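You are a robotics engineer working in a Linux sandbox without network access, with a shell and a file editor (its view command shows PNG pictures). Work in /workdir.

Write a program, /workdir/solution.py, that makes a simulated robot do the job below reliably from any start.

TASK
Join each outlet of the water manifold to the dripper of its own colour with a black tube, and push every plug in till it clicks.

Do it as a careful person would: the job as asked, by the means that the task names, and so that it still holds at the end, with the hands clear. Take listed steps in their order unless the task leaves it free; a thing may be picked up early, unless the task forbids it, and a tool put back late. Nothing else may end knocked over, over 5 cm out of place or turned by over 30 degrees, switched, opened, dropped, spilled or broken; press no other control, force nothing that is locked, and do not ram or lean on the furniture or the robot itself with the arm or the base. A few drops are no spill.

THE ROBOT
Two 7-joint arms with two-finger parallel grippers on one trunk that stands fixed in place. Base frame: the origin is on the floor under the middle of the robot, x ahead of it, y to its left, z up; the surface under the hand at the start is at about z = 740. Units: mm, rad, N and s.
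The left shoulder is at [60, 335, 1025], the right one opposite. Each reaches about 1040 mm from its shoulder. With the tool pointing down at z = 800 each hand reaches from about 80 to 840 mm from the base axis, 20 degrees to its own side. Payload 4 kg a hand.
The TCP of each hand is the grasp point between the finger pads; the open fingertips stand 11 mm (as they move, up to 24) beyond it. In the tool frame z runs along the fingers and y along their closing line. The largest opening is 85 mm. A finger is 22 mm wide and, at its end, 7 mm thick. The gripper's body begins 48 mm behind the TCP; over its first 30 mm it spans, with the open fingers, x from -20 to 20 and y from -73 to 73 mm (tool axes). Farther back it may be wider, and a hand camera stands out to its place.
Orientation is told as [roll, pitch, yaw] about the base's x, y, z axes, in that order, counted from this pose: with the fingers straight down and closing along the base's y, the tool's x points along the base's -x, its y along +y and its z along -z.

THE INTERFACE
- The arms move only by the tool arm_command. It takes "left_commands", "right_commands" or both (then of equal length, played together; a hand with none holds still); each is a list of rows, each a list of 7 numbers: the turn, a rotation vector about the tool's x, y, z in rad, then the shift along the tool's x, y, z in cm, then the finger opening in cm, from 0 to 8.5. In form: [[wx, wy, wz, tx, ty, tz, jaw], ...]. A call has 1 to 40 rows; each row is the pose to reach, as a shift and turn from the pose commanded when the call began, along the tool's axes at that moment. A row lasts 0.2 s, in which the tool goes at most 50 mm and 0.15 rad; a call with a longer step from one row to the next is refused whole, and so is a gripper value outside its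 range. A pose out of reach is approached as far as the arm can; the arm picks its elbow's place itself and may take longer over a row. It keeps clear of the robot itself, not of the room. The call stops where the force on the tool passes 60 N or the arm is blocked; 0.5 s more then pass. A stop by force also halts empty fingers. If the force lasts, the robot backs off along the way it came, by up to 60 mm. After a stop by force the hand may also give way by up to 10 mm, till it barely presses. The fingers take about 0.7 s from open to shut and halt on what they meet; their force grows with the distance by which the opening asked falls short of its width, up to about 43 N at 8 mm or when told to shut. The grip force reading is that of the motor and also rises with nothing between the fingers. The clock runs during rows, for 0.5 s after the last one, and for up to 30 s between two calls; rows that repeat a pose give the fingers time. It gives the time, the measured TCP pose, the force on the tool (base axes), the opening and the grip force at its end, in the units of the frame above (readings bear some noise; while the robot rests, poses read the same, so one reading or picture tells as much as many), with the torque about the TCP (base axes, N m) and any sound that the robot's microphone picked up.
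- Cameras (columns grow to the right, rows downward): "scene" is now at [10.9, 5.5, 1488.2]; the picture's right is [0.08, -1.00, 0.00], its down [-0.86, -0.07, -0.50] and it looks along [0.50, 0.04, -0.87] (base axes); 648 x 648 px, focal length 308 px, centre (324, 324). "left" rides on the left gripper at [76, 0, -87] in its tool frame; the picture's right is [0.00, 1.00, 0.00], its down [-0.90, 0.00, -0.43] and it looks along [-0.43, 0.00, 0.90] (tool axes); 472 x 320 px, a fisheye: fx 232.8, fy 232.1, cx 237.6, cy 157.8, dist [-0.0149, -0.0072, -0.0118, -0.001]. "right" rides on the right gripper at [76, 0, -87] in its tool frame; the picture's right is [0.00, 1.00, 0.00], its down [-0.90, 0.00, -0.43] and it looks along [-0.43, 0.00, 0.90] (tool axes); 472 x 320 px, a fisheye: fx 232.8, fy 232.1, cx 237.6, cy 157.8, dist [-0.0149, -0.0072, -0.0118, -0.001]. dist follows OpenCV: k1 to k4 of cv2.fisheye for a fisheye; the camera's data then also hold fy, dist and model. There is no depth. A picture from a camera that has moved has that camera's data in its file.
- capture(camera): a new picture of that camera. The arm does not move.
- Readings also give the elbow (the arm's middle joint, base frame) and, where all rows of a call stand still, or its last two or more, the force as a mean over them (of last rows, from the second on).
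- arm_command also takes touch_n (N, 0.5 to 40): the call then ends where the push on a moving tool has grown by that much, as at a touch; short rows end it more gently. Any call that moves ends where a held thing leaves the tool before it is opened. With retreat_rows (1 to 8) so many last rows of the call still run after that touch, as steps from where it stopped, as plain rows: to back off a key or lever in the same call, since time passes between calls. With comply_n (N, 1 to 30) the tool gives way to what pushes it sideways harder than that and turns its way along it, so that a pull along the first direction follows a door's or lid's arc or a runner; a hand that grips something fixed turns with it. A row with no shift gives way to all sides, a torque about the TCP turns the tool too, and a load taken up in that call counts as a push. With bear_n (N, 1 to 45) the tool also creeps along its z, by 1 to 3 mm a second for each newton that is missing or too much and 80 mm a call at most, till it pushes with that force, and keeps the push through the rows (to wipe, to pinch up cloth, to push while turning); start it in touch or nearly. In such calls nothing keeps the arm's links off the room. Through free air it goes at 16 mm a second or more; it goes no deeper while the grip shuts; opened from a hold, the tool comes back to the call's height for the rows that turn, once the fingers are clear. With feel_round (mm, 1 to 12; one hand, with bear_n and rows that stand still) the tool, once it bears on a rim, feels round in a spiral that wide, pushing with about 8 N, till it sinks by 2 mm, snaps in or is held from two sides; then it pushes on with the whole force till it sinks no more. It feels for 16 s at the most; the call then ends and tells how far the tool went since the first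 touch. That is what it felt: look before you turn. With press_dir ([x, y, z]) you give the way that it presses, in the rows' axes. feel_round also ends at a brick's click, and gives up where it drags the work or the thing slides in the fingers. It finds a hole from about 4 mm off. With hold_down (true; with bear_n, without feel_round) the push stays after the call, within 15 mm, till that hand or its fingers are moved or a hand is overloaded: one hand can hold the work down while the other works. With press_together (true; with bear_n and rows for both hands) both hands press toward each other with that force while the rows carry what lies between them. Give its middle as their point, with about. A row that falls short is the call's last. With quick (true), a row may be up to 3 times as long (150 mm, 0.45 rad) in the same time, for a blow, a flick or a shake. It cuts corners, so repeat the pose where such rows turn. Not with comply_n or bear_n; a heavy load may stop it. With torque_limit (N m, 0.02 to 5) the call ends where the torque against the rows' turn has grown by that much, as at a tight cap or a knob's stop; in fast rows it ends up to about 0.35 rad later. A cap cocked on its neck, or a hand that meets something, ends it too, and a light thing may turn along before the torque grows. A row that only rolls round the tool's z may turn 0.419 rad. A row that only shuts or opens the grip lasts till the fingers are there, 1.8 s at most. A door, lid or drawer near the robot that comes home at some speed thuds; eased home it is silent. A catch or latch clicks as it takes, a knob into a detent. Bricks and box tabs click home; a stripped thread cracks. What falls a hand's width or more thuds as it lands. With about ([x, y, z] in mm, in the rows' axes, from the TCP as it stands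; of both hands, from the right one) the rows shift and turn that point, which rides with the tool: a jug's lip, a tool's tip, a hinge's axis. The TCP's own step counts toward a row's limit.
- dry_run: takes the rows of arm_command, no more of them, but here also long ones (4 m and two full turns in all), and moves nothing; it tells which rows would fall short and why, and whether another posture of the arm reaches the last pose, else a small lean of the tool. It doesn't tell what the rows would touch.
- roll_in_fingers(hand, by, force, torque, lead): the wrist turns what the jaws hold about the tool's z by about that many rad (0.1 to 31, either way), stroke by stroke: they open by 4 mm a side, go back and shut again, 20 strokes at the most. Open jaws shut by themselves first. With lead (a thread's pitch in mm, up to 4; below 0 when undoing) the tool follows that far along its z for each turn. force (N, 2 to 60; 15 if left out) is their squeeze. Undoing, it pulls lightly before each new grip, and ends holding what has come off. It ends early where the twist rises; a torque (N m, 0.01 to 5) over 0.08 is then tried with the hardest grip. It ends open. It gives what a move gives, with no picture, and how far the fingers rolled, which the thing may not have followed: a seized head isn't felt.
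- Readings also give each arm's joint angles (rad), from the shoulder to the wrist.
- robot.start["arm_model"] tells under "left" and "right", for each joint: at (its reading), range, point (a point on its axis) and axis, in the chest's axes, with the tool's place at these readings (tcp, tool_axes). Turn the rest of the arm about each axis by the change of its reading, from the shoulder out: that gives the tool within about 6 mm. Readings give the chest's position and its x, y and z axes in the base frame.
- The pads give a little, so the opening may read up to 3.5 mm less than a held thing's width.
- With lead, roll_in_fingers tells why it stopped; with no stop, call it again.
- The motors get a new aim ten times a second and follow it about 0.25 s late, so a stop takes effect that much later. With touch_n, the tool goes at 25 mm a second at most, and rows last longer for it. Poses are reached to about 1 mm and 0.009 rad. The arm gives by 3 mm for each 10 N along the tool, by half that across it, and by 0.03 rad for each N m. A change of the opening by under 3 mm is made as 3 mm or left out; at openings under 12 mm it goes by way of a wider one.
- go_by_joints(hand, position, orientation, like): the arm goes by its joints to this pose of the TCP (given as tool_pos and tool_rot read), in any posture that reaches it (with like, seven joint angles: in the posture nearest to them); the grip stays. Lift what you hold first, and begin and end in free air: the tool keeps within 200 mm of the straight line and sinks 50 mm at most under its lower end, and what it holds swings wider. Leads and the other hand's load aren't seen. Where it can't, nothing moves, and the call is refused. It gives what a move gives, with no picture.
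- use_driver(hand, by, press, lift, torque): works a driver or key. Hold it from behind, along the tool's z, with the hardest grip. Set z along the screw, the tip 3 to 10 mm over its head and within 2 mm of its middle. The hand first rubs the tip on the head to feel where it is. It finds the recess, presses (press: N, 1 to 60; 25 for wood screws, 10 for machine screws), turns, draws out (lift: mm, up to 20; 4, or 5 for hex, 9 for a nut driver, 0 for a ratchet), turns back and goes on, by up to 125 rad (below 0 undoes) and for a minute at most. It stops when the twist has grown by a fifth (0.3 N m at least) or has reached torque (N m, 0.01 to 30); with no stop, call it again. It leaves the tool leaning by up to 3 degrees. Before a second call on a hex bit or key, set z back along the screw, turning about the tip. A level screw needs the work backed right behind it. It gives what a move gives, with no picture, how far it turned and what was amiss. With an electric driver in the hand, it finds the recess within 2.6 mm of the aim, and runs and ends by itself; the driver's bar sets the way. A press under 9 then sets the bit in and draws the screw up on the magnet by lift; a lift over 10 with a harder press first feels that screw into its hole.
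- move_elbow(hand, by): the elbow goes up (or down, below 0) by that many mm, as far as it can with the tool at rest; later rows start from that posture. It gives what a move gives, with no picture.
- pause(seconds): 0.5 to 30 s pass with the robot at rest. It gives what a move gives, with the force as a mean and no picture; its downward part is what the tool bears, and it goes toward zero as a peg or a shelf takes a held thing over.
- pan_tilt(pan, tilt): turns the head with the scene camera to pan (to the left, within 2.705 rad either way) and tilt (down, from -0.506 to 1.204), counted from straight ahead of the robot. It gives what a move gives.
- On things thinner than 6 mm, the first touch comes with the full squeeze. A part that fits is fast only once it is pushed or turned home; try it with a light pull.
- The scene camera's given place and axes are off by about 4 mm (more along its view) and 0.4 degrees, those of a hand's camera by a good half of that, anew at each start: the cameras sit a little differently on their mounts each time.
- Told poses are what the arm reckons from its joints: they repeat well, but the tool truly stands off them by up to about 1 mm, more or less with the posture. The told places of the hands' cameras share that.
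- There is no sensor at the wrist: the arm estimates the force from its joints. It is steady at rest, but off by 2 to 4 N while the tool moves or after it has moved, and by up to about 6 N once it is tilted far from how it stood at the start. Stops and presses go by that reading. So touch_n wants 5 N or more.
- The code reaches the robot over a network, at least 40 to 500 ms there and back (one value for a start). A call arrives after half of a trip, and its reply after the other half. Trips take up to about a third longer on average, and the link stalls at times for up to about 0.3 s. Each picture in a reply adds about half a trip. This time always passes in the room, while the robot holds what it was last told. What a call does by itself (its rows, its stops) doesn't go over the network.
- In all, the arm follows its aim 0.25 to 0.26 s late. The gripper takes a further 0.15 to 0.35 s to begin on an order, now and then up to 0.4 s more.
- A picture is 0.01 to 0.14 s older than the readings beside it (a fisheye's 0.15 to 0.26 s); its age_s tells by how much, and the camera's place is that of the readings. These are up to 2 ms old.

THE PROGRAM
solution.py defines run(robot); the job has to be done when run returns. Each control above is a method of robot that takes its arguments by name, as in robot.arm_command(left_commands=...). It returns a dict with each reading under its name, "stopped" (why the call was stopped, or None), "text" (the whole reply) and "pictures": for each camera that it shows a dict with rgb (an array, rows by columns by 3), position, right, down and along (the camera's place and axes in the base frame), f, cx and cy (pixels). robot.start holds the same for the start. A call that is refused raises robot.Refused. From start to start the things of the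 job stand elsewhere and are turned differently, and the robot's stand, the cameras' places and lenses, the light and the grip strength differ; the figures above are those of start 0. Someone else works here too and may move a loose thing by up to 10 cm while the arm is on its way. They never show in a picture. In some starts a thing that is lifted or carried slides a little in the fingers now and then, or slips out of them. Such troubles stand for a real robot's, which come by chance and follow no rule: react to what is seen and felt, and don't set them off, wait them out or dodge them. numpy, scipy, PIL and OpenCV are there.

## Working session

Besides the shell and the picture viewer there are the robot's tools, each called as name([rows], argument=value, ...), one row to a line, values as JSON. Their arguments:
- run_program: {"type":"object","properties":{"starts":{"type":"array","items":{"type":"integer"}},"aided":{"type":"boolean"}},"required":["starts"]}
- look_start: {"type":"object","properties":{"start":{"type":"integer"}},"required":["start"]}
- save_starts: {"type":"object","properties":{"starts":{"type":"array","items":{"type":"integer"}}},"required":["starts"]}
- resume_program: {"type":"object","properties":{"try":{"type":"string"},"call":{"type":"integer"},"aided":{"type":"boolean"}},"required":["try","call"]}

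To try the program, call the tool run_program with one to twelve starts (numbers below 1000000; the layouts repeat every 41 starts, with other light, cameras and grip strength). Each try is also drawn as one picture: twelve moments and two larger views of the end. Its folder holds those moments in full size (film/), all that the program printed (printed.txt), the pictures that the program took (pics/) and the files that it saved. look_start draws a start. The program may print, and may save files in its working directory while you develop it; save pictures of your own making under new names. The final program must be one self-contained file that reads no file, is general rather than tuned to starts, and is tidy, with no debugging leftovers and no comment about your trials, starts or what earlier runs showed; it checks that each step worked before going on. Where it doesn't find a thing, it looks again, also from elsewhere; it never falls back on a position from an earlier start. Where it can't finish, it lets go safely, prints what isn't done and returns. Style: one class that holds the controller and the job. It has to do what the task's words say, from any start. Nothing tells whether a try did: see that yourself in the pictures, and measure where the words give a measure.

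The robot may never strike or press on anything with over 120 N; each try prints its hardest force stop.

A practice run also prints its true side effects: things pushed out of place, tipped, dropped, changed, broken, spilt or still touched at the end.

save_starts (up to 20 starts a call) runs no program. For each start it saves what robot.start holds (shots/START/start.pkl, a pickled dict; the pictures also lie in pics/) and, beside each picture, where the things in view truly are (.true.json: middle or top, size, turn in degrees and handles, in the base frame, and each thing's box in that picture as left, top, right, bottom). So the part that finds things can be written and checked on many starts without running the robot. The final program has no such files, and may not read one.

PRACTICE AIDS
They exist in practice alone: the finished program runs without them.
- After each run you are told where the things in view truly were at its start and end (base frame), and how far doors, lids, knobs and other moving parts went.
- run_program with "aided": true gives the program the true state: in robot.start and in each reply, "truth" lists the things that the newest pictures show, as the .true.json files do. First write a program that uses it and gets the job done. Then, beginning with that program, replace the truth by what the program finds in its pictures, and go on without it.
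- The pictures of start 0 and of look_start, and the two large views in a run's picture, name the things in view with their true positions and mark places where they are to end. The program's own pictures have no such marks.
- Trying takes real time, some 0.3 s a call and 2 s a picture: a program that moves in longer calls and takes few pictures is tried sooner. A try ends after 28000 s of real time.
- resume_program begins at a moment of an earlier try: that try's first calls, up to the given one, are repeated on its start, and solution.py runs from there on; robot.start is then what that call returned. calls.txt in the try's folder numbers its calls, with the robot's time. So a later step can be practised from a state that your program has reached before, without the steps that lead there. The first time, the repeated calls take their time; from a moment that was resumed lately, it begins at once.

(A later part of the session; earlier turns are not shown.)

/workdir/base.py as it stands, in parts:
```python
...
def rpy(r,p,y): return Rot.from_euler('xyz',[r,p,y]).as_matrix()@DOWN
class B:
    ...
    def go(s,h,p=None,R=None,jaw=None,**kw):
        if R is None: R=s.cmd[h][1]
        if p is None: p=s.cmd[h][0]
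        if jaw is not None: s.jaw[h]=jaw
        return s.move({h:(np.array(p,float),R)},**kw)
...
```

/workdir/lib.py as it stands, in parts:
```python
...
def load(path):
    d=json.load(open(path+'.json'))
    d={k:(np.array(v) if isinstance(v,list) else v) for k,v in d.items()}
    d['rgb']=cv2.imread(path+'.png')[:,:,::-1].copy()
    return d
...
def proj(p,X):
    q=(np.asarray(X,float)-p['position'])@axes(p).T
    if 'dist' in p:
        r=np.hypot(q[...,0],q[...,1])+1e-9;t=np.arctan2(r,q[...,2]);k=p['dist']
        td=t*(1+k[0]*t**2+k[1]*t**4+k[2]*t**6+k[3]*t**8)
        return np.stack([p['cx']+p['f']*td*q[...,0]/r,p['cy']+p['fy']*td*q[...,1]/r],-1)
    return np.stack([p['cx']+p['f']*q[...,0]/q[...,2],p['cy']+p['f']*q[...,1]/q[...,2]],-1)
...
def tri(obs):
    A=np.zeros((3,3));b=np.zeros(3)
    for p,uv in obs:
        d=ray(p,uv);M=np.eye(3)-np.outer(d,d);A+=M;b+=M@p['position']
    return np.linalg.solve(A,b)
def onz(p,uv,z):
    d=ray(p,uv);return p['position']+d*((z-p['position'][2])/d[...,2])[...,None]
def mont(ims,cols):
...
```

resume_program(try="007_start0", call=49)

```text
start 0: the program ran to its end; ended at 72 s after 22 calls; force stops 0; side effects: drip tube a is still touched; drip tube b is still touched; picture: runs/009_start0/film.png
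truly, at the start (base frame, mm): drip tube middle [572.0, 233.0, 743.0]; tube plug middle [489.0, 284.0, 747.0], turned -114.0 degrees; tube plug middle [472.0, 246.0, 747.0], turned -114.0 degrees; drip tube middle [452.0, 159.0, 743.0]; tube plug middle [357.0, 204.0, 747.0], turned -104.0 degrees; tube plug middle [347.0, 163.0, 747.0], turned -104.0 degrees; drip tube middle [557.0, 89.0, 774.0]; tube plug middle [464.0, 65.0, 747.0], turned -68.0 degrees; tube plug middle [479.0, 27.0, 747.0], turned -68.0 degrees; drip tube middle [501.0, -2.0, 743.0]; tube plug middle [399.0, -28.0, 747.0], turned -64.0 degrees; tube plug middle [417.0, -65.0, 747.0], turned -64.0 degrees; drip tube middle [540.0, -223.0, 743.0]; tube plug middle [450.0, -168.0, 747.0], turned -110.0 degrees; tube plug middle [436.0, -207.0, 747.0], turned -110.0 degrees; drip tube middle [455.0, -240.0, 750.0]
truly, at the end (base frame, mm): drip tube middle [572.0, 233.0, 743.0]; tube plug middle [489.0, 284.0, 747.0], turned -114.0 degrees; tube plug middle [472.0, 246.0, 747.0], turned -114.0 degrees; drip tube middle [445.0, 82.0, 795.0]; tube plug middle [515.0, 185.0, 776.0], turned 90.0 degrees; tube plug middle [504.0, -16.0, 870.0], turned 73.0 degrees; drip tube middle [557.0, 89.0, 774.0]; tube plug middle [464.0, 65.0, 747.0], turned -68.0 degrees; tube plug middle [479.0, 27.0, 747.0], turned -68.0 degrees; drip tube middle [501.0, -2.0, 743.0]; tube plug middle [399.0, -28.0, 747.0], turned -64.0 degrees; tube plug middle [417.0, -65.0, 747.0], turned -64.0 degrees; drip tube middle [540.0, -223.0, 743.0]; tube plug middle [450.0, -168.0, 747.0], turned -110.0 degrees; tube plug middle [436.0, -207.0, 747.0], turned -110.0 degrees; drip tube middle [455.0, -240.0, 750.0]
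l 49.0 [526.7, 190.5, 793.6] [-0.302, 0.0, 0.0] F [0.6, 0.1, -2.5] op 14.8  
l 51.1 [533.8, 190.8, 792.1] [-0.301, 0.014, -0.005] F [-6.7, 0.1, -1.7] op 14.8  
l 52.3 [535.4, 190.8, 792.2] [-0.298, 0.021, -0.007] F [-12.2, 2.4, 0.6] op 14.8  
l 53.4 [537.3, 190.9, 792.3] [-0.298, 0.023, -0.007] F [-14.8, 1.9, 2.6] op 14.8  
l 54.2 [539.7, 190.8, 792.2] [-0.295, 0.021, -0.007] F [-14.9, 1.5, 2.5] op 14.8  {'heard': 'snap'}
l 55.1 [540.2, 190.7, 792.2] [-0.295, 0.023, -0.009] F [-17.1, 1.4, 1.4] op 14.8  
l 55.9 [540.3, 190.7, 792.2] [-0.293, 0.023, -0.009] F [-19.9, 1.9, 3.9] op 14.8  
l 56.8 [540.4, 190.7, 792.2] [-0.293, 0.028, -0.009] F [-22.8, 2.1, 5.0] op 14.8  
l 57.6 [540.5, 190.7, 792.1] [-0.293, 0.033, -0.01] F [-25.3, 2.2, 4.3] op 14.8  
l 58.5 [540.7, 190.9, 791.6] [-0.293, 0.037, -0.012] F [-27.7, 2.3, 4.5] op 14.8  
l 59.3 [540.9, 190.8, 791.5] [-0.291, 0.044, -0.014] F [-28.3, 1.5, 5.0] op 14.8  
l 60.1 [541.1, 190.8, 791.4] [-0.289, 0.049, -0.016] F [-28.4, 2.0, 5.4] op 14.8  
l 61.0 [541.2, 190.7, 791.4] [-0.29, 0.056, -0.017] F [-28.9, 1.1, 5.6] op 14.8  
int angles: [-0.155, 0.78, -0.969, 1.731, 0.614, 0.646, 1.84]
right_elbow: [346.9, -383.1, 1327.9]
left joints allow a turn about the tool's z of: [0.873, -6.283]
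chest position: [-0.7, 0.0, 1025.0]
chest axes: [[1.0, 0.0, 0.0008], [0.0, 1.0, 0.0], [-0.0008, 0.0, 1.0]]
head pan, tilt: [0.082, 1.049]
l 64.2 [540.4, 190.4, 790.5] [-0.297, 0.011, -0.002] F [-1.3, -1.5, -8.0] op 14.8  
l 65.7 [540.0, 190.4, 790.5] [-0.298, -0.005, 0.004] F [9.0, -3.8, -13.2] op 14.8  
l 66.9 [539.5, 190.6, 791.3] [-0.299, -0.014, 0.007] F [16.4, -3.9, -14.6] op 14.8  
l 68.2 [525.5, 191.2, 794.7] [-0.297, -0.01, 0.002] F [1.8, -0.5, -2.7] op 14.8  {'heard': 'pop'}
l 69.4 [519.7, 190.8, 794.0] [-0.297, -0.002, 0.0] F [3.4, 0.4, -2.6] op 14.8  
l 70.6 [515.1, 191.4, 793.3] [-0.297, -0.002, 0.0] F [3.0, -0.3, -1.5] op 14.8  
l 71.9 [509.7, 190.9, 794.0] [-0.297, -0.002, 0.0] F [3.2, -1.0, -2.4] op 14.8
```

```bash
cd /workdir; cat base.py > solution.py; cat >> solution.py <<'E'
def run(robot):
    b=B(robot)
    def tcp(tip,R): return np.array(tip)-R@np.array([-25.5,0,19])
    RL=rpy(-0.3,0,0)
    for dy,dz in ((0,-1),(2,0),(3,0),(-2,0),(-3,0),(0,2),(0,3),(0,-2),(0,-3),(0,-4)):
        print('off',dy,dz)
        b.go('left',tcp([550,185+dy,774+dz],RL),RL,step=4,quiet=True)
        r=b.go('left',tcp([580,185+dy,774+dz],RL),RL,step=3)
        r=b.go('left',tcp([545,185+dy,774+dz],RL),RL,step=5,quiet=True)
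    for dy,dz in ((4,0),(0,5)):
        print('feel',dy,dz)
        b.go('left',tcp([553,185+dy,774+dz],RL),RL,step=4)
        r=b.go('left',hold=1,bear_n=22,feel_round=6,press_dir=[-1,0,0]);print([l for l in r['text'].split('\n') if not l.startswith(('left_','right_','chest','head'))])
        r=b.go('left',tcp([545,185,774],RL),RL,step=5)
E
```

```text
(no output)
```

resume_program(try="007_start0", call=49)

```text
start 0: the program ran to its end; ended at 124 s after 36 calls; force stops 0; side effects: drip tube a is still touched; drip tube b is still touched; picture: runs/010_start0/film.png
truly, at the start (base frame, mm): drip tube middle [572.0, 233.0, 743.0]; tube plug middle [489.0, 284.0, 747.0], turned -114.0 degrees; tube plug middle [472.0, 246.0, 747.0], turned -114.0 degrees; drip tube middle [452.0, 159.0, 743.0]; tube plug middle [357.0, 204.0, 747.0], turned -104.0 degrees; tube plug middle [347.0, 163.0, 747.0], turned -104.0 degrees; drip tube middle [557.0, 89.0, 774.0]; tube plug middle [464.0, 65.0, 747.0], turned -68.0 degrees; tube plug middle [479.0, 27.0, 747.0], turned -68.0 degrees; drip tube middle [501.0, -2.0, 743.0]; tube plug middle [399.0, -28.0, 747.0], turned -64.0 degrees; tube plug middle [417.0, -65.0, 747.0], turned -64.0 degrees; drip tube middle [540.0, -223.0, 743.0]; tube plug middle [450.0, -168.0, 747.0], turned -110.0 degrees; tube plug middle [436.0, -207.0, 747.0], turned -110.0 degrees; drip tube middle [455.0, -240.0, 750.0]
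truly, at the end (base frame, mm): drip tube middle [572.0, 233.0, 743.0]; tube plug middle [489.0, 284.0, 747.0], turned -114.0 degrees; tube plug middle [472.0, 246.0, 747.0], turned -114.0 degrees; drip tube middle [450.0, 81.0, 793.0]; tube plug middle [524.0, 186.0, 775.0], turned 88.0 degrees; tube plug middle [504.0, -16.0, 870.0], turned 73.0 degrees; drip tube middle [557.0, 89.0, 774.0]; tube plug middle [464.0, 65.0, 747.0], turned -68.0 degrees; tube plug middle [479.0, 27.0, 747.0], turned -68.0 degrees; drip tube middle [501.0, -2.0, 743.0]; tube plug middle [399.0, -28.0, 747.0], turned -64.0 degrees; tube plug middle [417.0, -65.0, 747.0], turned -64.0 degrees; drip tube middle [540.0, -223.0, 743.0]; tube plug middle [450.0, -168.0, 747.0], turned -110.0 degrees; tube plug middle [436.0, -207.0, 747.0], turned -110.0 degrees; drip tube middle [455.0, -240.0, 750.0]
14.8  {'heard': 'snap'}
off 2 0
l 57.0 [540.5, 191.0, 791.8] [-0.297, 0.026, -0.013] F [-21.2, 0.6, 4.1] op 14.8  {'heard': 'snap'}
off 3 0
l 62.8 [540.5, 191.2, 792.0] [-0.298, 0.026, -0.014] F [-23.0, -1.5, 4.3] op 14.8  {'heard': 'snap'}
off -2 0
l 68.5 [540.4, 190.7, 792.0] [-0.291, 0.028, -0.007] F [-23.0, 5.7, 4.6] op 14.8  {'heard': 'snap'}
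off -3 0
l 74.2 [540.8, 190.5, 791.7] [-0.29, 0.028, -0.005] F [-22.3, 5.6, 4.6] op 14.8  {'heard': 'snap'}
off 0 2
l 79.9 [540.7, 190.9, 791.8] [-0.295, 0.028, -0.009] F [-22.1, 1.3, 1.9] op 14.8  {'heard': 'snap'}
off 0 3
l 85.7 [540.4, 190.9, 792.3] [-0.293, 0.028, -0.007] F [-20.8, 1.5, 1.0] op 14.8  {'heard': 'snap'}
off 0 -2
l 91.4 [531.8, 191.3, 789.8] [-0.292, 0.049, -0.019] F [-30.5, 1.0, 8.6] op 14.8  
off 0 -3
l 97.1 [540.9, 190.5, 790.7] [-0.295, 0.026, -0.01] F [-23.0, 2.6, 9.5] op 14.8  {'heard': 'snap'}
off 0 -4
l 102.8 [531.7, 191.2, 788.6] [-0.291, 0.047, -0.019] F [-29.1, 1.4, 9.2] op 14.8  
feel 4 0
l 106.1 [527.7, 195.2, 792.9] [-0.297, -0.002, 0.0] F [0.7, -2.1, -2.8] op 14.8  
l 112.6 [542.6, 190.4, 791.0] [-0.295, 0.089, -0.031] F [-0.3, -2.0, -2.8] op 14.8 stopped in row 2 (left hand): it sank and bears again, or is held from two sides; the commanded pose is now the measured one {'the left tool went since the first touch': [12.5, -4.4, -1.2], 'heard': 'snap'}
['time: 112.6', "left joints allow a turn about the tool's z of: [0.873, -6.283]", 'the left tool went since the first touch: [12.5, -4.4, -1.2]', 'heard: snap', 'stopped in row 2 (left hand): it sank and bears again, or is held from two sides; the commanded pose is now the measured one']
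l 114.2 [520.1, 190.5, 792.3] [-0.301, 0.003, 0.002] F [3.8, -1.3, -3.2] op 14.8  {'heard': 'pop'}
feel 0 5
l 115.5 [528.6, 190.9, 797.1] [-0.299, 0.002, 0.002] F [0.6, -0.8, -2.1] op 14.8  
l 122.6 [542.4, 191.0, 791.3] [-0.31, 0.089, -0.028] F [-1.3, -0.9, -1.8] op 14.8 stopped in row 2 (left hand): it sank and bears again, or is held from two sides; the commanded pose is now the measured one {'the left tool went since the first touch': [12.3, 0.2, -5.1], 'heard': 'snap'}
['time: 122.6', "left joints allow a turn about the tool's z of: [0.873, -6.283]", 'the left tool went since the first touch: [12.3, 0.2, -5.1]', 'heard: snap', 'stopped in row 2 (left hand): it sank and bears again, or is held from two sides; the commanded pose is now the measured one']
l 124.2 [519.2, 191.1, 792.0] [-0.3, 0.002, 0.0] F [1.8, -0.6, 0.1] op 14.8  {'heard': 'pop'}
```

```bash
cd /workdir; cat >> lib.py <<'E'
def plane(p,o,u,v,nu,nv,res):
    a=(np.arange(nu)-(nu-1)/2)*res;b=(np.arange(nv)-(nv-1)/2)*res
    X=np.array(o,float)+a[None,:,None]*np.array(u,float)+b[:,None,None]*np.array(v,float)
    m=proj(p,X).astype(np.float32)
    return cv2.remap(p['rgb'],m[...,0],m[...,1],cv2.INTER_CUBIC)
E
python - <<'E'
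from lib import *
import glob
P=[load('runs/004_start0/pics/%03d_left'%k) for k in (2,4,7,9,12,14,17,19)]
def pl(p,c,yaw):
    y=np.radians(yaw-90);u=[np.cos(y),np.sin(y),0];v=[np.sin(y),-np.cos(y),0]
    im=plane(p,c,u,v,600,300,.125)[:,:,::-1].copy()
    for k in range(-35,40,5):
        cv2.line(im,(300+k*8,0),(300+k*8,18 if k%10==0 else 8),(0,0,255),1)
    for k in range(-15,20,5): cv2.line(im,(0,150+k*8),(12,150+k*8),(0,0,255),1)
    return im
ims=[pl(P[1],[464,65,747],-68),pl(P[2],[464,65,747],-68),pl(P[6],[357,204,747],-104),pl(P[5],[357,204,747],-104),pl(P[0],[479,27,747],-68),pl(P[0],[399,-28,747],-64)]
# rim: project rays at several heights
def h(k,x,y): return (P[k],np.array([(x-944*(k%2))/2-.25,(y-640*(k//2))/2-.25]))
for n,o in dict(rimfront=[h(0,475,497),h(2,473,1112),h(3,1422,1073)],rimtop=[h(0,475,503),h(2,473,1117),h(3,1422,1080)],wallfoot=[h(0,475,422),h(3,1422,990)]).items():
    X=tri(o);print(n,X,[ (proj(p,X)-uv).round(1) for p,uv in o])
print('edge',onz(P[5],np.array([[650/2,20/2],[625/2,300/2],[560/2,560/2]]),740))
cv2.imwrite('v/a.png',mont(ims,3))
E
```

```text
rimfront [632.19 109.12 817.13] [array([-0.4,  0.2]), array([ 1. , -0.1]), array([-0.7, -0.2])]
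rimtop [634.26 109.12 819.32] [array([-0.4, -0.1]), array([1., 0.]), array([-0.8,  0.2])]
wallfoot [634.34 109.73 748.19] [array([ 0.1, -0.1]), array([-0.1,  0.1])]
edge [[278.    75.67 740.  ]
 [276.46 221.64 740.  ]
 [279.38 453.19 740.  ]]
```

View /workdir/v/a.png

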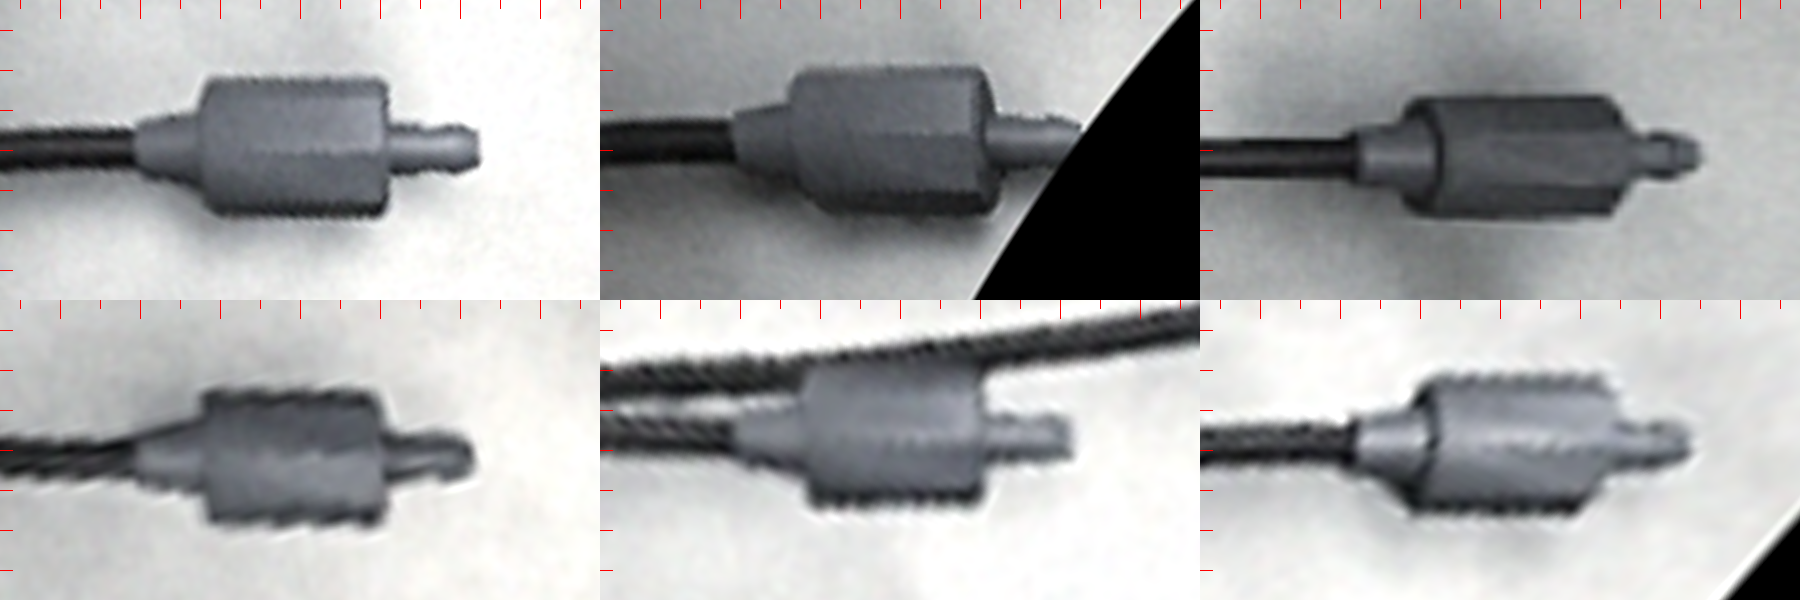

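```bash
cd /workdir; cat > core.py <<'E'
import itertools

import cv2
import numpy as np
from scipy.optimize import least_squares, linear_sum_assignment, minimize
from scipy.spatial.transform import Rotation

SIDE = {"left": 1, "right": -1}
TABLE = 740.0
DOWN = np.diag([-1.0, 1.0, -1.0])
COLUMNS = 6
SPACING = 76.0
SETBACK = (0.0, 70.0)
HEIGHT = (34.0, 106.0)


def frame(pose):
    return Rotation.from_euler("ZXY", [pose[5], pose[3], pose[4]]).as_matrix() @ DOWN


def heading(yaw):
    return np.array([np.cos(yaw), np.sin(yaw), 0.0])


def wrap(angle):
    return (angle + np.pi) % (2 * np.pi) - np.pi


def remount(picture, error):
    axes = np.array([picture["right"], picture["down"], picture["along"]])
    return dict(picture, eye=picture["position"] + error[:3] @ axes,
                axes=Rotation.from_rotvec(error[3:]).as_matrix() @ axes)


def project(view, points):
    q = (np.asarray(points, float) - view["eye"]) @ view["axes"].T
    if "dist" in view:
        radius = np.hypot(q[..., 0], q[..., 1]) + 1e-9
        angle = np.minimum(np.arctan2(radius, q[..., 2]), 1.4)
        scale = angle * np.polyval([*view["dist"][::-1], 1.0], angle ** 2) / radius
    else:
        scale = 1 / np.maximum(q[..., 2], 1.0)
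    return q[..., :2] * scale[..., None] * [view["f"], view.get("fy", view["f"])] + [view["cx"], view["cy"]]


def grid(origin, first, second, along_first, along_second):
    return (np.asarray(origin, float) + along_first[:, None, None] * np.asarray(first, float)
            + along_second[None, :, None] * np.asarray(second, float))


def sample(view, image, points, outside=0):
    pixels = project(view, points).astype(np.float32)
    return cv2.remap(image, pixels[..., 0], pixels[..., 1], cv2.INTER_LINEAR, borderValue=outside)


def lattice(place):
    """Hole centres [row, column] of the fixture at (x, y, yaw); row 0 are the outlets, column 0 is leftmost."""
    across = ((COLUMNS - 1) / 2 - np.arange(COLUMNS))[:, None] * SPACING * heading(place[2] + np.pi / 2)
    return np.array([[place[0], place[1], TABLE + up] + back * heading(place[2]) + across
                     for back, up in zip(SETBACK, HEIGHT)])


def coloured_spots(rgb):
    hsv = cv2.cvtColor(rgb, cv2.COLOR_RGB2HSV_FULL).astype(float)
    vivid = (hsv[..., 1] > 115) & (hsv[..., 2] > 50)
    spots = []
    for hue in range(0, 256, 6):
        mask = vivid & (np.abs((hsv[..., 0] - hue + 128) % 256 - 128) < 8)
        _, _, stats, centres = cv2.connectedComponentsWithStats(mask.astype(np.uint8))
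        for (_, _, width, height, area), centre in zip(stats[1:], centres[1:]):
            if area > 20 and 5 <= min(width, height) and max(width, height) <= 17 and area > 0.55 * width * height:
                spots.append((area, centre))
    kept = []
    for _, centre in sorted(spots, key=lambda spot: -spot[0]):
        if all(np.linalg.norm(centre - other) > 6 for other in kept):
            kept.append(centre)
    return np.array(kept).reshape(-1, 2)


def rough_place(view):
    spots = coloured_spots(view["rgb"])
    if len(spots) < 7:
        return None
    rays = np.c_[(spots - [view["cx"], view["cy"]]) / view["f"], np.ones(len(spots))] @ view["axes"]
    level = view["eye"] + rays * ((TABLE + HEIGHT[0] - view["eye"][2]) / rays[:, 2:])

    def misses(place):
        cubes = lattice(place).reshape(-1, 3) + 8 * heading(place[2]) + [0, 0, 2]
        offsets = project(view, cubes)[:, None] - spots
        nearest = np.linalg.norm(offsets, axis=2).argmin(1)
        return offsets[np.arange(len(cubes)), nearest]

    def misfit(place):
        return np.minimum(np.linalg.norm(misses(place), axis=1), 4).sum()

    guesses = []
    for (i, a), (j, b) in itertools.permutations(enumerate(level), 2):
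        steps = round(np.linalg.norm(a - b) / SPACING)
        yaw = wrap(np.arctan2(a[1] - b[1], a[0] - b[0]) - np.pi / 2)
        if 2 <= steps < COLUMNS and abs(np.linalg.norm(a - b) - steps * SPACING) < 10 and abs(yaw) < 0.8:
            for column in range(COLUMNS - steps):
                middle = a - ((COLUMNS - 1) / 2 - column) * SPACING * heading(yaw + np.pi / 2) - 8 * heading(yaw)
                guesses.append([middle[0], middle[1], yaw])
    if not guesses:
        return None
    place = least_squares(lambda p: misses(p).ravel(), min(guesses, key=misfit), loss="cauchy",
                          x_scale=[1, 1, 0.01]).x
    return place if (np.linalg.norm(misses(place), axis=1) < 3).sum() >= 8 else None
E
cat > t_rough.py <<'E'
from core import *
import pickle,json,time
np.set_printoptions(suppress=True,precision=2)
F=json.load(open('fix.json'))
for s in range(29):
    p=pickle.load(open(f'shots/{s}/start.pkl','rb'))['pictures']['scene'];t=time.time()
    v=remount(p,np.zeros(6));r=rough_place(v)
    print(s,len(coloured_spots(p['rgb'])),None if r is None else r-F[str(s)][:3],round(time.time()-t,1),end=' | ')
E
python t_rough.py
cat core.py > solution.py; cat >> solution.py <<'E'


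class Job:
    def __init__(self, robot):
        self.robot = robot
        self.state = robot.start
        self.aim = {hand: np.zeros(6) for hand in SIDE}
        self.jaw = {hand: 85.0 for hand in SIDE}

    def pose(self, hand):
        turn = Rotation.from_euler("xyz", self.state[hand + "_tool_rot"])
        yaw, roll, pitch = turn.as_euler("ZXY")
        last = self.aim[hand][5]
        return np.array([*self.state[hand + "_tool_pos"], roll, pitch, last + wrap(yaw - last)])

    def move(self, goals, step=45.0):
        for hand in goals: self.aim[hand] = self.pose(hand)
        n = max(int(np.ceil(max(np.linalg.norm(g[:3]-self.aim[h][:3])/step, np.abs(g[3:]-self.aim[h][3:]).sum()/0.14))) for h,g in goals.items())
        a={}
        for h,g in goals.items():
            p=self.aim[h];R=frame(p);rows=[]
            for k in range(1,n+1):
                q=p+(g-p)*k/n
                rows.append([*Rotation.from_matrix(R.T@frame(q)).as_rotvec(),*(R.T@(q-p)[:3]/10),self.jaw[h]/10])
            a[h+'_commands']=np.array(rows).tolist()
        self.state=self.robot.arm_command(**a)
        for h,g in goals.items():
            self.aim[h]=g.copy();e=self.pose(h)-g
            if np.abs(e[:3]).max()>2 or np.abs(e[3:]).max()>.015 or self.state['stopped']: print(h,g.round(2),e.round(2),self.state['stopped'],self.state[h+'_joint angles'])

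def run(robot):
    j=Job(robot)
    j.move({h:np.array([420,300*s,1020,0,0,0.4*s]) for h,s in SIDE.items()})
    robot.pan_tilt(pan=0,tilt=0.95)
    v=remount(robot.capture(camera='scene')['pictures']['scene'],np.zeros(6))
    x,y,yaw=rough_place(v);print(x,y,yaw)
    for dx,dy,z,roll,pitch,yw in [(-140,150,960,0,0,0),(-70,130,900,0,-0.45,0),(-50,120,900,-0.45,-0.15,-0.2),(-130,230,890,0.25,0,1.4)]:
        j.move({h:np.array([x+dx,y+dy*s,z,roll*s,pitch,yw*s]) for h,s in SIDE.items()})
        for h in SIDE: robot.capture(camera=h)
E
```

```text
0 14 [0.15 0.06 0.  ] 0.7 | 1 10 [-0.09  0.26 -0.  ] 0.5 | 2 10 [ 0.78  0.38 -0.  ] 0.6 | 3 19 [0.33 0.31 0.  ] 0.6 | 4 11 [ 1.62 -0.47  0.  ] 0.7 | 5 14 [-0.24 -0.17 -0.  ] 0.6 | 6 18 [-0.02 -0.04  0.  ] 0.6 | 7 19 [-0.33 -0.16  0.  ] 0.6 | 8 11 [ 0.56 -0.19  0.  ] 0.6 | 9 13 [ 0.81  0.97 -0.01] 0.6 | 10 16 [0.02 0.1  0.  ] 0.6 | 11 11 [1.43 0.21 0.  ] 0.6 | 12 14 [ 0.33  0.16 -0.  ] 0.6 | 13 13 [ 1.13 -0.35  0.  ] 0.5 | 14 13 [ 1.2  -0.32  0.  ] 0.6 | 15 14 [1.39 0.89 0.  ] 0.5 | 16 9 [ 1.7   0.43 -0.  ] 0.5 | 17 14 [ 0.74 -0.36 -0.  ] 0.6 | 18 15 [ 0.48 -0.17  0.01] 0.6 | 19 10 [ 0.52 -0.11  0.  ] 0.5 | 20 13 [ 0.39 -0.13  0.  ] 0.6 | 21 17 [ 0.59 -0.14 -0.  ] 0.6 | 22 19 [-0.02 -0.11  0.01] 0.6 | 23 10 [0.71 0.04 0.  ] 0.6 | 24 12 [-0.18  0.23 -0.  ] 0.6 | 25 13 None 0.6 | 26 19 [-0.15 -0.29  0.  ] 0.6 | 27 17 [ 1.12 -0.23  0.  ] 0.6 | 28 18 [0.47 0.2  0.  ] 0.5 | 
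```

run_program(starts=[2,6,9,14,20,24,25,27])

```text
start 2: the program ran to its end; ended at 19 s after 15 calls; force stops 0; side effects: none; picture: runs/011_start2/film.png
truly, at the start (base frame, mm): drip tube middle [591.0, 404.0, 743.0]; tube plug middle [488.0, 386.0, 747.0], turned -69.0 degrees; tube plug middle [503.0, 347.0, 747.0], turned -69.0 degrees; drip tube middle [539.0, 202.0, 743.0]; tube plug middle [448.0, 255.0, 747.0], turned -108.0 degrees; tube plug middle [435.0, 215.0, 747.0], turned -108.0 degrees; drip tube middle [600.0, 159.0, 776.0]; tube plug middle [515.0, 156.0, 747.0], turned -74.0 degrees; tube plug middle [526.0, 116.0, 747.0], turned -74.0 degrees; drip tube middle [521.0, 105.0, 743.0]; tube plug middle [419.0, 78.0, 747.0], turned -63.0 degrees; tube plug middle [438.0, 40.0, 747.0], turned -63.0 degrees; drip tube middle [579.0, -60.0, 747.0]; tube plug middle [493.0, -52.0, 747.0], turned -76.0 degrees; tube plug middle [503.0, -93.0, 747.0], turned -76.0 degrees; drip tube middle [555.0, -227.0, 743.0]
truly, at the end (base frame, mm): drip tube middle [591.0, 404.0, 743.0]; tube plug middle [488.0, 386.0, 747.0], turned -69.0 degrees; tube plug middle [503.0, 347.0, 747.0], turned -69.0 degrees; drip tube middle [539.0, 202.0, 743.0]; tube plug middle [448.0, 255.0, 747.0], turned -108.0 degrees; tube plug middle [435.0, 215.0, 747.0], turned -108.0 degrees; drip tube middle [600.0, 159.0, 776.0]; tube plug middle [515.0, 156.0, 747.0], turned -74.0 degrees; tube plug middle [526.0, 116.0, 747.0], turned -74.0 degrees; drip tube middle [521.0, 105.0, 743.0]; tube plug middle [419.0, 78.0, 747.0], turned -63.0 degrees; tube plug middle [438.0, 40.0, 747.0], turned -63.0 degrees; drip tube middle [579.0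, -60.0, 747.0]; tube plug middle [493.0, -52.0, 747.0], turned -76.0 degrees; tube plug middle [503.0, -93.0, 747.0], turned -76.0 degrees; drip tube middle [555.0, -227.0, 743.0]
602.7874476296855 96.17091243496446 -0.003530706608325907

start 6: the program ran to its end; ended at 17 s after 15 calls; force stops 0; side effects: none; picture: runs/011_start6/film.png
truly, at the start (base frame, mm): drip tube middle [474.0, 237.0, 743.0]; tube plug middle [369.0, 248.0, 747.0], turned -85.0 degrees; tube plug middle [373.0, 206.0, 747.0], turned -85.0 degrees; drip tube middle [452.0, 29.0, 743.0]; tube plug middle [366.0, 92.0, 747.0], turned -115.0 degrees; tube plug middle [349.0, 54.0, 747.0], turned -115.0 degrees; drip tube middle [459.0, -73.0, 743.0]; tube plug middle [354.0, -57.0, 747.0], turned -87.0 degrees; tube plug middle [357.0, -99.0, 747.0], turned -87.0 degrees; drip tube middle [492.0, -159.0, 743.0]; tube plug middle [387.0, -155.0, 747.0], turned -80.0 degrees; tube plug middle [394.0, -197.0, 747.0], turned -80.0 degrees; drip tube middle [396.0, -259.0, 743.0]; tube plug middle [291.0, -246.0, 747.0], turned -85.0 degrees; tube plug middle [294.0, -288.0, 747.0], turned -85.0 degrees; drip tube middle [478.0, -443.0, 743.0]
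truly, at the end (base frame, mm): drip tube middle [474.0, 237.0, 743.0]; tube plug middle [369.0, 248.0, 747.0], turned -85.0 degrees; tube plug middle [373.0, 206.0, 747.0], turned -85.0 degrees; drip tube middle [452.0, 29.0, 743.0]; tube plug middle [366.0, 92.0, 747.0], turned -115.0 degrees; tube plug middle [349.0, 54.0, 747.0], turned -115.0 degrees; drip tube middle [459.0, -73.0, 743.0]; tube plug middle [354.0, -57.0, 747.0], turned -87.0 degrees; tube plug middle [357.0, -99.0, 747.0], turned -87.0 degrees; drip tube middle [492.0, -159.0, 743.0]; tube plug middle [387.0, -155.0, 747.0], turned -80.0 degrees; tube plug middle [394.0, -197.0, 747.0], turned -80.0 degrees; drip tube middle [396.0, -259.0, 743.0]; tube plug middle [291.0, -246.0, 747.0], turned -85.0 degrees; tube plug middle [294.0, -288.0, 747.0], turned -85.0 degrees; drip tube middle [478.0, -443.0, 743.0]
503.4441453391293 -97.39485059422705 -0.004502076109340359
left [363.44  52.61 960.     0.     0.     0.  ] [ 0.16  2.19  0.1  -0.    0.01  0.  ] None [0.368, 0.375, -0.492, 1.738, 0.19, 1.077, 2.22]
right [ 3.7344e+02 -3.2739e+02  8.9000e+02 -2.5000e-01  0.0000e+00 -1.4000e+00] [ 2.86  4.99  0.5   0.03 -0.01  0.08] None [0.812, 1.497, 2.152, 1.991, -0.988, 2.049, -3.061]

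start 9: the program ran to its end; ended at 14 s after 15 calls; force stops 0; side effects: none; picture: runs/011_start9/film.png
truly, at the start (base frame, mm): drip tube middle [495.0, 140.0, 743.0]; tube plug middle [419.0, 210.0, 747.0], turned -124.0 degrees; tube plug middle [395.0, 176.0, 747.0], turned -125.0 degrees; drip tube middle [589.0, 70.0, 760.0]; tube plug middle [524.0, 81.0, 747.0], turned -85.0 degrees; tube plug middle [528.0, 39.0, 747.0], turned -85.0 degrees; drip tube middle [609.0, -35.0, 743.0]; tube plug middle [505.0, -10.0, 747.0], turned -83.0 degrees; tube plug middle [510.0, -52.0, 747.0], turned -83.0 degrees; drip tube middle [611.0, -139.0, 743.0]; tube plug middle [507.0, -116.0, 747.0], turned -84.0 degrees; tube plug middle [512.0, -158.0, 747.0], turned -84.0 degrees; drip tube middle [610.0, -344.0, 774.0]; tube plug middle [516.0, -312.0, 747.0], turned -94.0 degrees; tube plug middle [514.0, -354.0, 747.0], turned -94.0 degrees; drip tube middle [483.0, -305.0, 743.0]
truly, at the end (base frame, mm): drip tube middle [495.0, 140.0, 743.0]; tube plug middle [419.0, 210.0, 747.0], turned -124.0 degrees; tube plug middle [395.0, 176.0, 747.0], turned -125.0 degrees; drip tube middle [589.0, 70.0, 760.0]; tube plug middle [524.0, 81.0, 747.0], turned -85.0 degrees; tube plug middle [528.0, 39.0, 747.0], turned -85.0 degrees; drip tube middle [609.0, -35.0, 743.0]; tube plug middle [505.0, -10.0, 747.0], turned -83.0 degrees; tube plug middle [510.0, -52.0, 747.0], turned -83.0 degrees; drip tube middle [611.0, -139.0, 743.0]; tube plug middle [507.0, -116.0, 747.0], turned -84.0 degrees; tube plug middle [512.0, -158.0, 747.0], turned -84.0 degrees; drip tube middle [610.0, -344.0, 774.0]; tube plug middle [516.0, -312.0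, 747.0], turned -94.0 degrees; tube plug middle [514.0, -354.0, 747.0], turned -94.0 degrees; drip tube middle [483.0, -305.0, 743.0]
627.4189243266105 -101.6917492061589 -0.004954128944765085

start 14: the program ran to its end; ended at 16 s after 15 calls; force stops 0; side effects: none; picture: runs/011_start14/film.png
truly, at the start (base frame, mm): drip tube middle [648.0, 484.0, 743.0]; tube plug middle [548.0, 452.0, 747.0], turned -61.0 degrees; tube plug middle [569.0, 415.0, 747.0], turned -61.0 degrees; drip tube middle [564.0, 260.0, 743.0]; tube plug middle [458.0, 265.0, 747.0], turned -81.0 degrees; tube plug middle [465.0, 224.0, 747.0], turned -81.0 degrees; drip tube middle [670.0, 169.0, 743.0]; tube plug middle [570.0, 190.0, 747.0], turned -77.0 degrees; tube plug middle [579.0, 149.0, 747.0], turned -77.0 degrees; drip tube middle [667.0, 44.0, 743.0]; tube plug middle [575.0, 91.0, 747.0], turned -105.0 degrees; tube plug middle [564.0, 51.0, 747.0], turned -105.0 degrees; drip tube middle [633.0, -67.0, 745.0]; tube plug middle [553.0, -69.0, 747.0], turned -85.0 degrees; tube plug middle [557.0, -110.0, 747.0], turned -85.0 degrees; drip tube middle [576.0, -265.0, 743.0]
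truly, at the end (base frame, mm): drip tube middle [648.0, 484.0, 743.0]; tube plug middle [548.0, 452.0, 747.0], turned -61.0 degrees; tube plug middle [569.0, 415.0, 747.0], turned -61.0 degrees; drip tube middle [564.0, 260.0, 743.0]; tube plug middle [458.0, 265.0, 747.0], turned -81.0 degrees; tube plug middle [465.0, 224.0, 747.0], turned -81.0 degrees; drip tube middle [670.0, 169.0, 743.0]; tube plug middle [570.0, 190.0, 747.0], turned -77.0 degrees; tube plug middle [579.0, 149.0, 747.0], turned -77.0 degrees; drip tube middle [667.0, 44.0, 743.0]; tube plug middle [575.0, 91.0, 747.0], turned -105.0 degrees; tube plug middle [564.0, 51.0, 747.0], turned -105.0 degrees; drip tube middle [633.0, -67.0, 745.0]; tube plug middle [553.0, -69.0, 747.0], turned -85.0 degrees; tube plug middle [557.0, -110.0, 747.0], turned -85.0 degrees; drip tube middle [576.0, -265.0, 743.0]
656.6490897547969 93.43753071982195 0.003139726410907582

start 20: the program ran to its end; ended at 15 s after 15 calls; force stops 0; side effects: none; picture: runs/011_start20/film.png
truly, at the start (base frame, mm): drip tube middle [437.0, 224.0, 743.0]; tube plug middle [332.0, 234.0, 747.0], turned -84.0 degrees; tube plug middle [336.0, 192.0, 747.0], turned -84.0 degrees; drip tube middle [479.0, 104.0, 743.0]; tube plug middle [375.0, 122.0, 747.0], turned -88.0 degrees; tube plug middle [376.0, 80.0, 747.0], turned -88.0 degrees; drip tube middle [558.0, -58.0, 743.0]; tube plug middle [461.0, -16.0, 747.0], turned -102.0 degrees; tube plug middle [452.0, -57.0, 747.0], turned -102.0 degrees; drip tube middle [533.0, -136.0, 743.0]; tube plug middle [430.0, -112.0, 747.0], turned -91.0 degrees; tube plug middle [429.0, -154.0, 747.0], turned -92.0 degrees; drip tube middle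 [460.0, -191.0, 743.0]; tube plug middle [352.0, -194.0, 747.0], turned -65.0 degrees; tube plug middle [369.0, -233.0, 747.0], turned -65.0 degrees; drip tube middle [538.0, -282.0, 743.0]
truly, at the end (base frame, mm): drip tube middle [437.0, 224.0, 743.0]; tube plug middle [332.0, 234.0, 747.0], turned -84.0 degrees; tube plug middle [336.0, 192.0, 747.0], turned -84.0 degrees; drip tube middle [479.0, 104.0, 743.0]; tube plug middle [375.0, 122.0, 747.0], turned -88.0 degrees; tube plug middle [376.0, 80.0, 747.0], turned -88.0 degrees; drip tube middle [558.0, -58.0, 743.0]; tube plug middle [461.0, -16.0, 747.0], turned -102.0 degrees; tube plug middle [452.0, -57.0, 747.0], turned -102.0 degrees; drip tube middle [533.0, -136.0, 743.0]; tube plug middle [430.0, -112.0, 747.0], turned -91.0 degrees; tube plug middle [429.0, -154.0, 747.0], turned -92.0 degrees; drip tube middle [460.0, -191.0, 743.0]; tube plug middle [352.0, -194.0, 747.0], turned -65.0 degrees; tube plug middle [369.0, -233.0, 747.0], turned -65.0 degrees; drip tube middle [538.0, -282.0, 743.0]
563.2262230023775 -57.08975394594217 -0.010635276137040047

start 24: the program ran to its end; ended at 16 s after 15 calls; force stops 0; side effects: none; picture: runs/011_start24/film.png
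truly, at the start (base frame, mm): drip tube middle [397.0, 356.0, 743.0]; tube plug middle [292.0, 363.0, 747.0], turned -82.0 degrees; tube plug middle [297.0, 321.0, 747.0], turned -82.0 degrees; drip tube middle [453.0, 161.0, 743.0]; tube plug middle [363.0, 215.0, 747.0], turned -109.0 degrees; tube plug middle [349.0, 176.0, 747.0], turned -109.0 degrees; drip tube middle [495.0, 90.0, 743.0]; tube plug middle [395.0, 122.0, 747.0], turned -96.0 degrees; tube plug middle [391.0, 80.0, 747.0], turned -96.0 degrees; drip tube middle [411.0, -15.0, 743.0]; tube plug middle [328.0, 50.0, 747.0], turned -117.0 degrees; tube plug middle [309.0, 13.0, 747.0], turned -117.0 degrees; drip tube middle [497.0, -99.0, 743.0]; tube plug middle [399.0, -60.0, 747.0], turned -100.0 degrees; tube plug middle [393.0, -98.0, 747.0], turned -103.0 degrees; drip tube middle [388.0, -233.0, 743.0]
truly, at the end (base frame, mm): drip tube middle [397.0, 356.0, 743.0]; tube plug middle [292.0, 363.0, 747.0], turned -82.0 degrees; tube plug middle [297.0, 321.0, 747.0], turned -82.0 degrees; drip tube middle [453.0, 161.0, 743.0]; tube plug middle [363.0, 215.0, 747.0], turned -109.0 degrees; tube plug middle [349.0, 176.0, 747.0], turned -109.0 degrees; drip tube middle [495.0, 90.0, 743.0]; tube plug middle [395.0, 122.0, 747.0], turned -96.0 degrees; tube plug middle [391.0, 80.0, 747.0], turned -96.0 degrees; drip tube middle [411.0, -15.0, 743.0]; tube plug middle [328.0, 50.0, 747.0], turned -117.0 degrees; tube plug middle [309.0, 13.0, 747.0], turned -117.0 degrees; drip tube middle [497.0, -99.0, 743.0]; tube plug middle [399.0, -60.0, 747.0], turned -100.0 degrees; tube plug middle [393.0, -98.0, 747.0], turned -103.0 degrees; drip tube middle [388.0, -233.0, 743.0]
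497.7834237999056 52.9035763160215 0.0022523093497486047

start 25: the program crashed; ended at 4 s after 3 calls; force stops 0; side effects: none; picture: runs/011_start25/film.png
truly, at the start (base frame, mm): drip tube middle [578.0, 276.0, 743.0]; tube plug middle [474.0, 295.0, 747.0], turned -89.0 degrees; tube plug middle [475.0, 253.0, 747.0], turned -89.0 degrees; drip tube middle [662.0, 154.0, 743.0]; tube plug middle [563.0, 118.0, 747.0], turned -59.0 degrees; tube plug middle [585.0, 82.0, 747.0], turned -59.0 degrees; drip tube middle [629.0, 30.0, 743.0]; tube plug middle [528.0, -2.0, 747.0], turned -61.0 degrees; tube plug middle [549.0, -39.0, 747.0], turned -61.0 degrees; drip tube middle [655.0, -148.0, 743.0]; tube plug middle [552.0, -122.0, 747.0], turned -93.0 degrees; tube plug middle [550.0, -163.0, 747.0], turned -93.0 degrees; drip tube middle [610.0, -247.0, 743.0]; tube plug middle [507.0, -224.0, 747.0], turned -91.0 degrees; tube plug middle [506.0, -266.0, 747.0], turned -91.0 degrees; drip tube middle [654.0, -319.0, 743.0]
truly, at the end (base frame, mm): drip tube middle [578.0, 276.0, 743.0]; tube plug middle [474.0, 295.0, 747.0], turned -89.0 degrees; tube plug middle [475.0, 253.0, 747.0], turned -89.0 degrees; drip tube middle [662.0, 154.0, 743.0]; tube plug middle [563.0, 118.0, 747.0], turned -59.0 degrees; tube plug middle [585.0, 82.0, 747.0], turned -59.0 degrees; drip tube middle [629.0, 30.0, 743.0]; tube plug middle [528.0, -2.0, 747.0], turned -61.0 degrees; tube plug middle [549.0, -39.0, 747.0], turned -61.0 degrees; drip tube middle [655.0, -148.0, 743.0]; tube plug middle [552.0, -122.0, 747.0], turned -93.0 degrees; tube plug middle [550.0, -163.0, 747.0], turned -93.0 degrees; drip tube middle [610.0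, -247.0, 743.0]; tube plug middle [507.0, -224.0, 747.0], turned -91.0 degrees; tube plug middle [506.0, -266.0, 747.0], turned -91.0 degrees; drip tube middle [654.0, -319.0, 743.0]
Traceback (most recent call last):
  File "solution.py", line 144, in run
    x,y,yaw=rough_place(v);print(x,y,yaw)
    ^^^^^^^
TypeError: cannot unpack non-iterable NoneType object

start 27: the program ran to its end; ended at 15 s after 15 calls; force stops 0; side effects: none; picture: runs/011_start27/film.png
truly, at the start (base frame, mm): drip tube middle [574.0, 293.0, 743.0]; tube plug middle [470.0, 274.0, 747.0], turned -68.0 degrees; tube plug middle [486.0, 235.0, 747.0], turned -68.0 degrees; drip tube middle [511.0, 96.0, 743.0]; tube plug middle [413.0, 151.0, 747.0], turned -110.0 degrees; tube plug middle [410.0, 97.0, 747.0], turned -108.0 degrees; drip tube middle [594.0, 33.0, 745.0]; tube plug middle [488.0, 64.0, 751.0], turned -95.0 degrees; tube plug middle [495.0, 1.0, 747.0], turned -88.0 degrees; drip tube middle [553.0, -89.0, 745.0]; tube plug middle [449.0, -100.0, 747.0], turned -73.0 degrees; tube plug middle [456.0, -128.0, 748.0], turned -78.0 degrees; drip tube middle [485.0, -128.0, 743.0]; tube plug middle [381.0, -153.0, 747.0], turned -64.0 degrees; tube plug middle [401.0, -190.0, 747.0], turned -69.0 degrees; drip tube middle [542.0, -268.0, 743.0]
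truly, at the end (base frame, mm): drip tube middle [574.0, 293.0, 743.0]; tube plug middle [470.0, 274.0, 747.0], turned -68.0 degrees; tube plug middle [486.0, 235.0, 747.0], turned -68.0 degrees; drip tube middle [511.0, 96.0, 743.0]; tube plug middle [413.0, 151.0, 747.0], turned -110.0 degrees; tube plug middle [410.0, 97.0, 747.0], turned -108.0 degrees; drip tube middle [594.0, 33.0, 745.0]; tube plug middle [488.0, 64.0, 751.0], turned -95.0 degrees; tube plug middle [495.0, 1.0, 747.0], turned -88.0 degrees; drip tube middle [553.0, -89.0, 745.0]; tube plug middle [449.0, -100.0, 747.0], turned -73.0 degrees; tube plug middle [456.0, -128.0, 748.0], turned -78.0 degrees; drip tube middle [485.0, -128.0, 743.0]; tube plug middle [381.0, -153.0, 747.0], turned -64.0 degrees; tube plug middle [401.0, -190.0, 747.0], turned -69.0 degrees; drip tube middle [542.0, -268.0, 743.0]
607.1457357957103 -57.34878771097065 0.004173415266041507
```

```bash
cd /workdir; ls runs/011_start25/pics runs/011_start20/pics | grep png | tr '\n' ' '; python - <<'E'
from lib import *
import core,glob
p=load(sorted(glob.glob('runs/011_start25/pics/*scene.png'))[-1][:-4])
im=cv2.resize(p['rgb'][200:340,200:480,::-1],None,fx=3,fy=3,interpolation=cv2.INTER_CUBIC)
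for c in core.coloured_spots(p['rgb']):
    cv2.circle(im,(int((c[0]-200+.5)*3),int((c[1]-200+.5)*3)),3,(255,255,0),-1)
f=sorted(glob.glob('runs/011_start20/pics/*left.png'))[1:]+sorted(glob.glob('runs/011_start6/pics/*right.png'))[1:]
m=mont([cv2.imread(x) for x in f],4)
cv2.imwrite('v/a.png',np.vstack([np.pad(im,((0,0),(0,m.shape[1]-im.shape[1]),(0,0))),m]))
E
```

```text
000_left.png 000_right.png 000_scene.png 003_scene.png 005_left.png 006_right.png 008_left.png 009_right.png 012_left.png 013_right.png 016_left.png 017_right.png 000_left.png 000_right.png 000_scene.png 003_scene.png 
```

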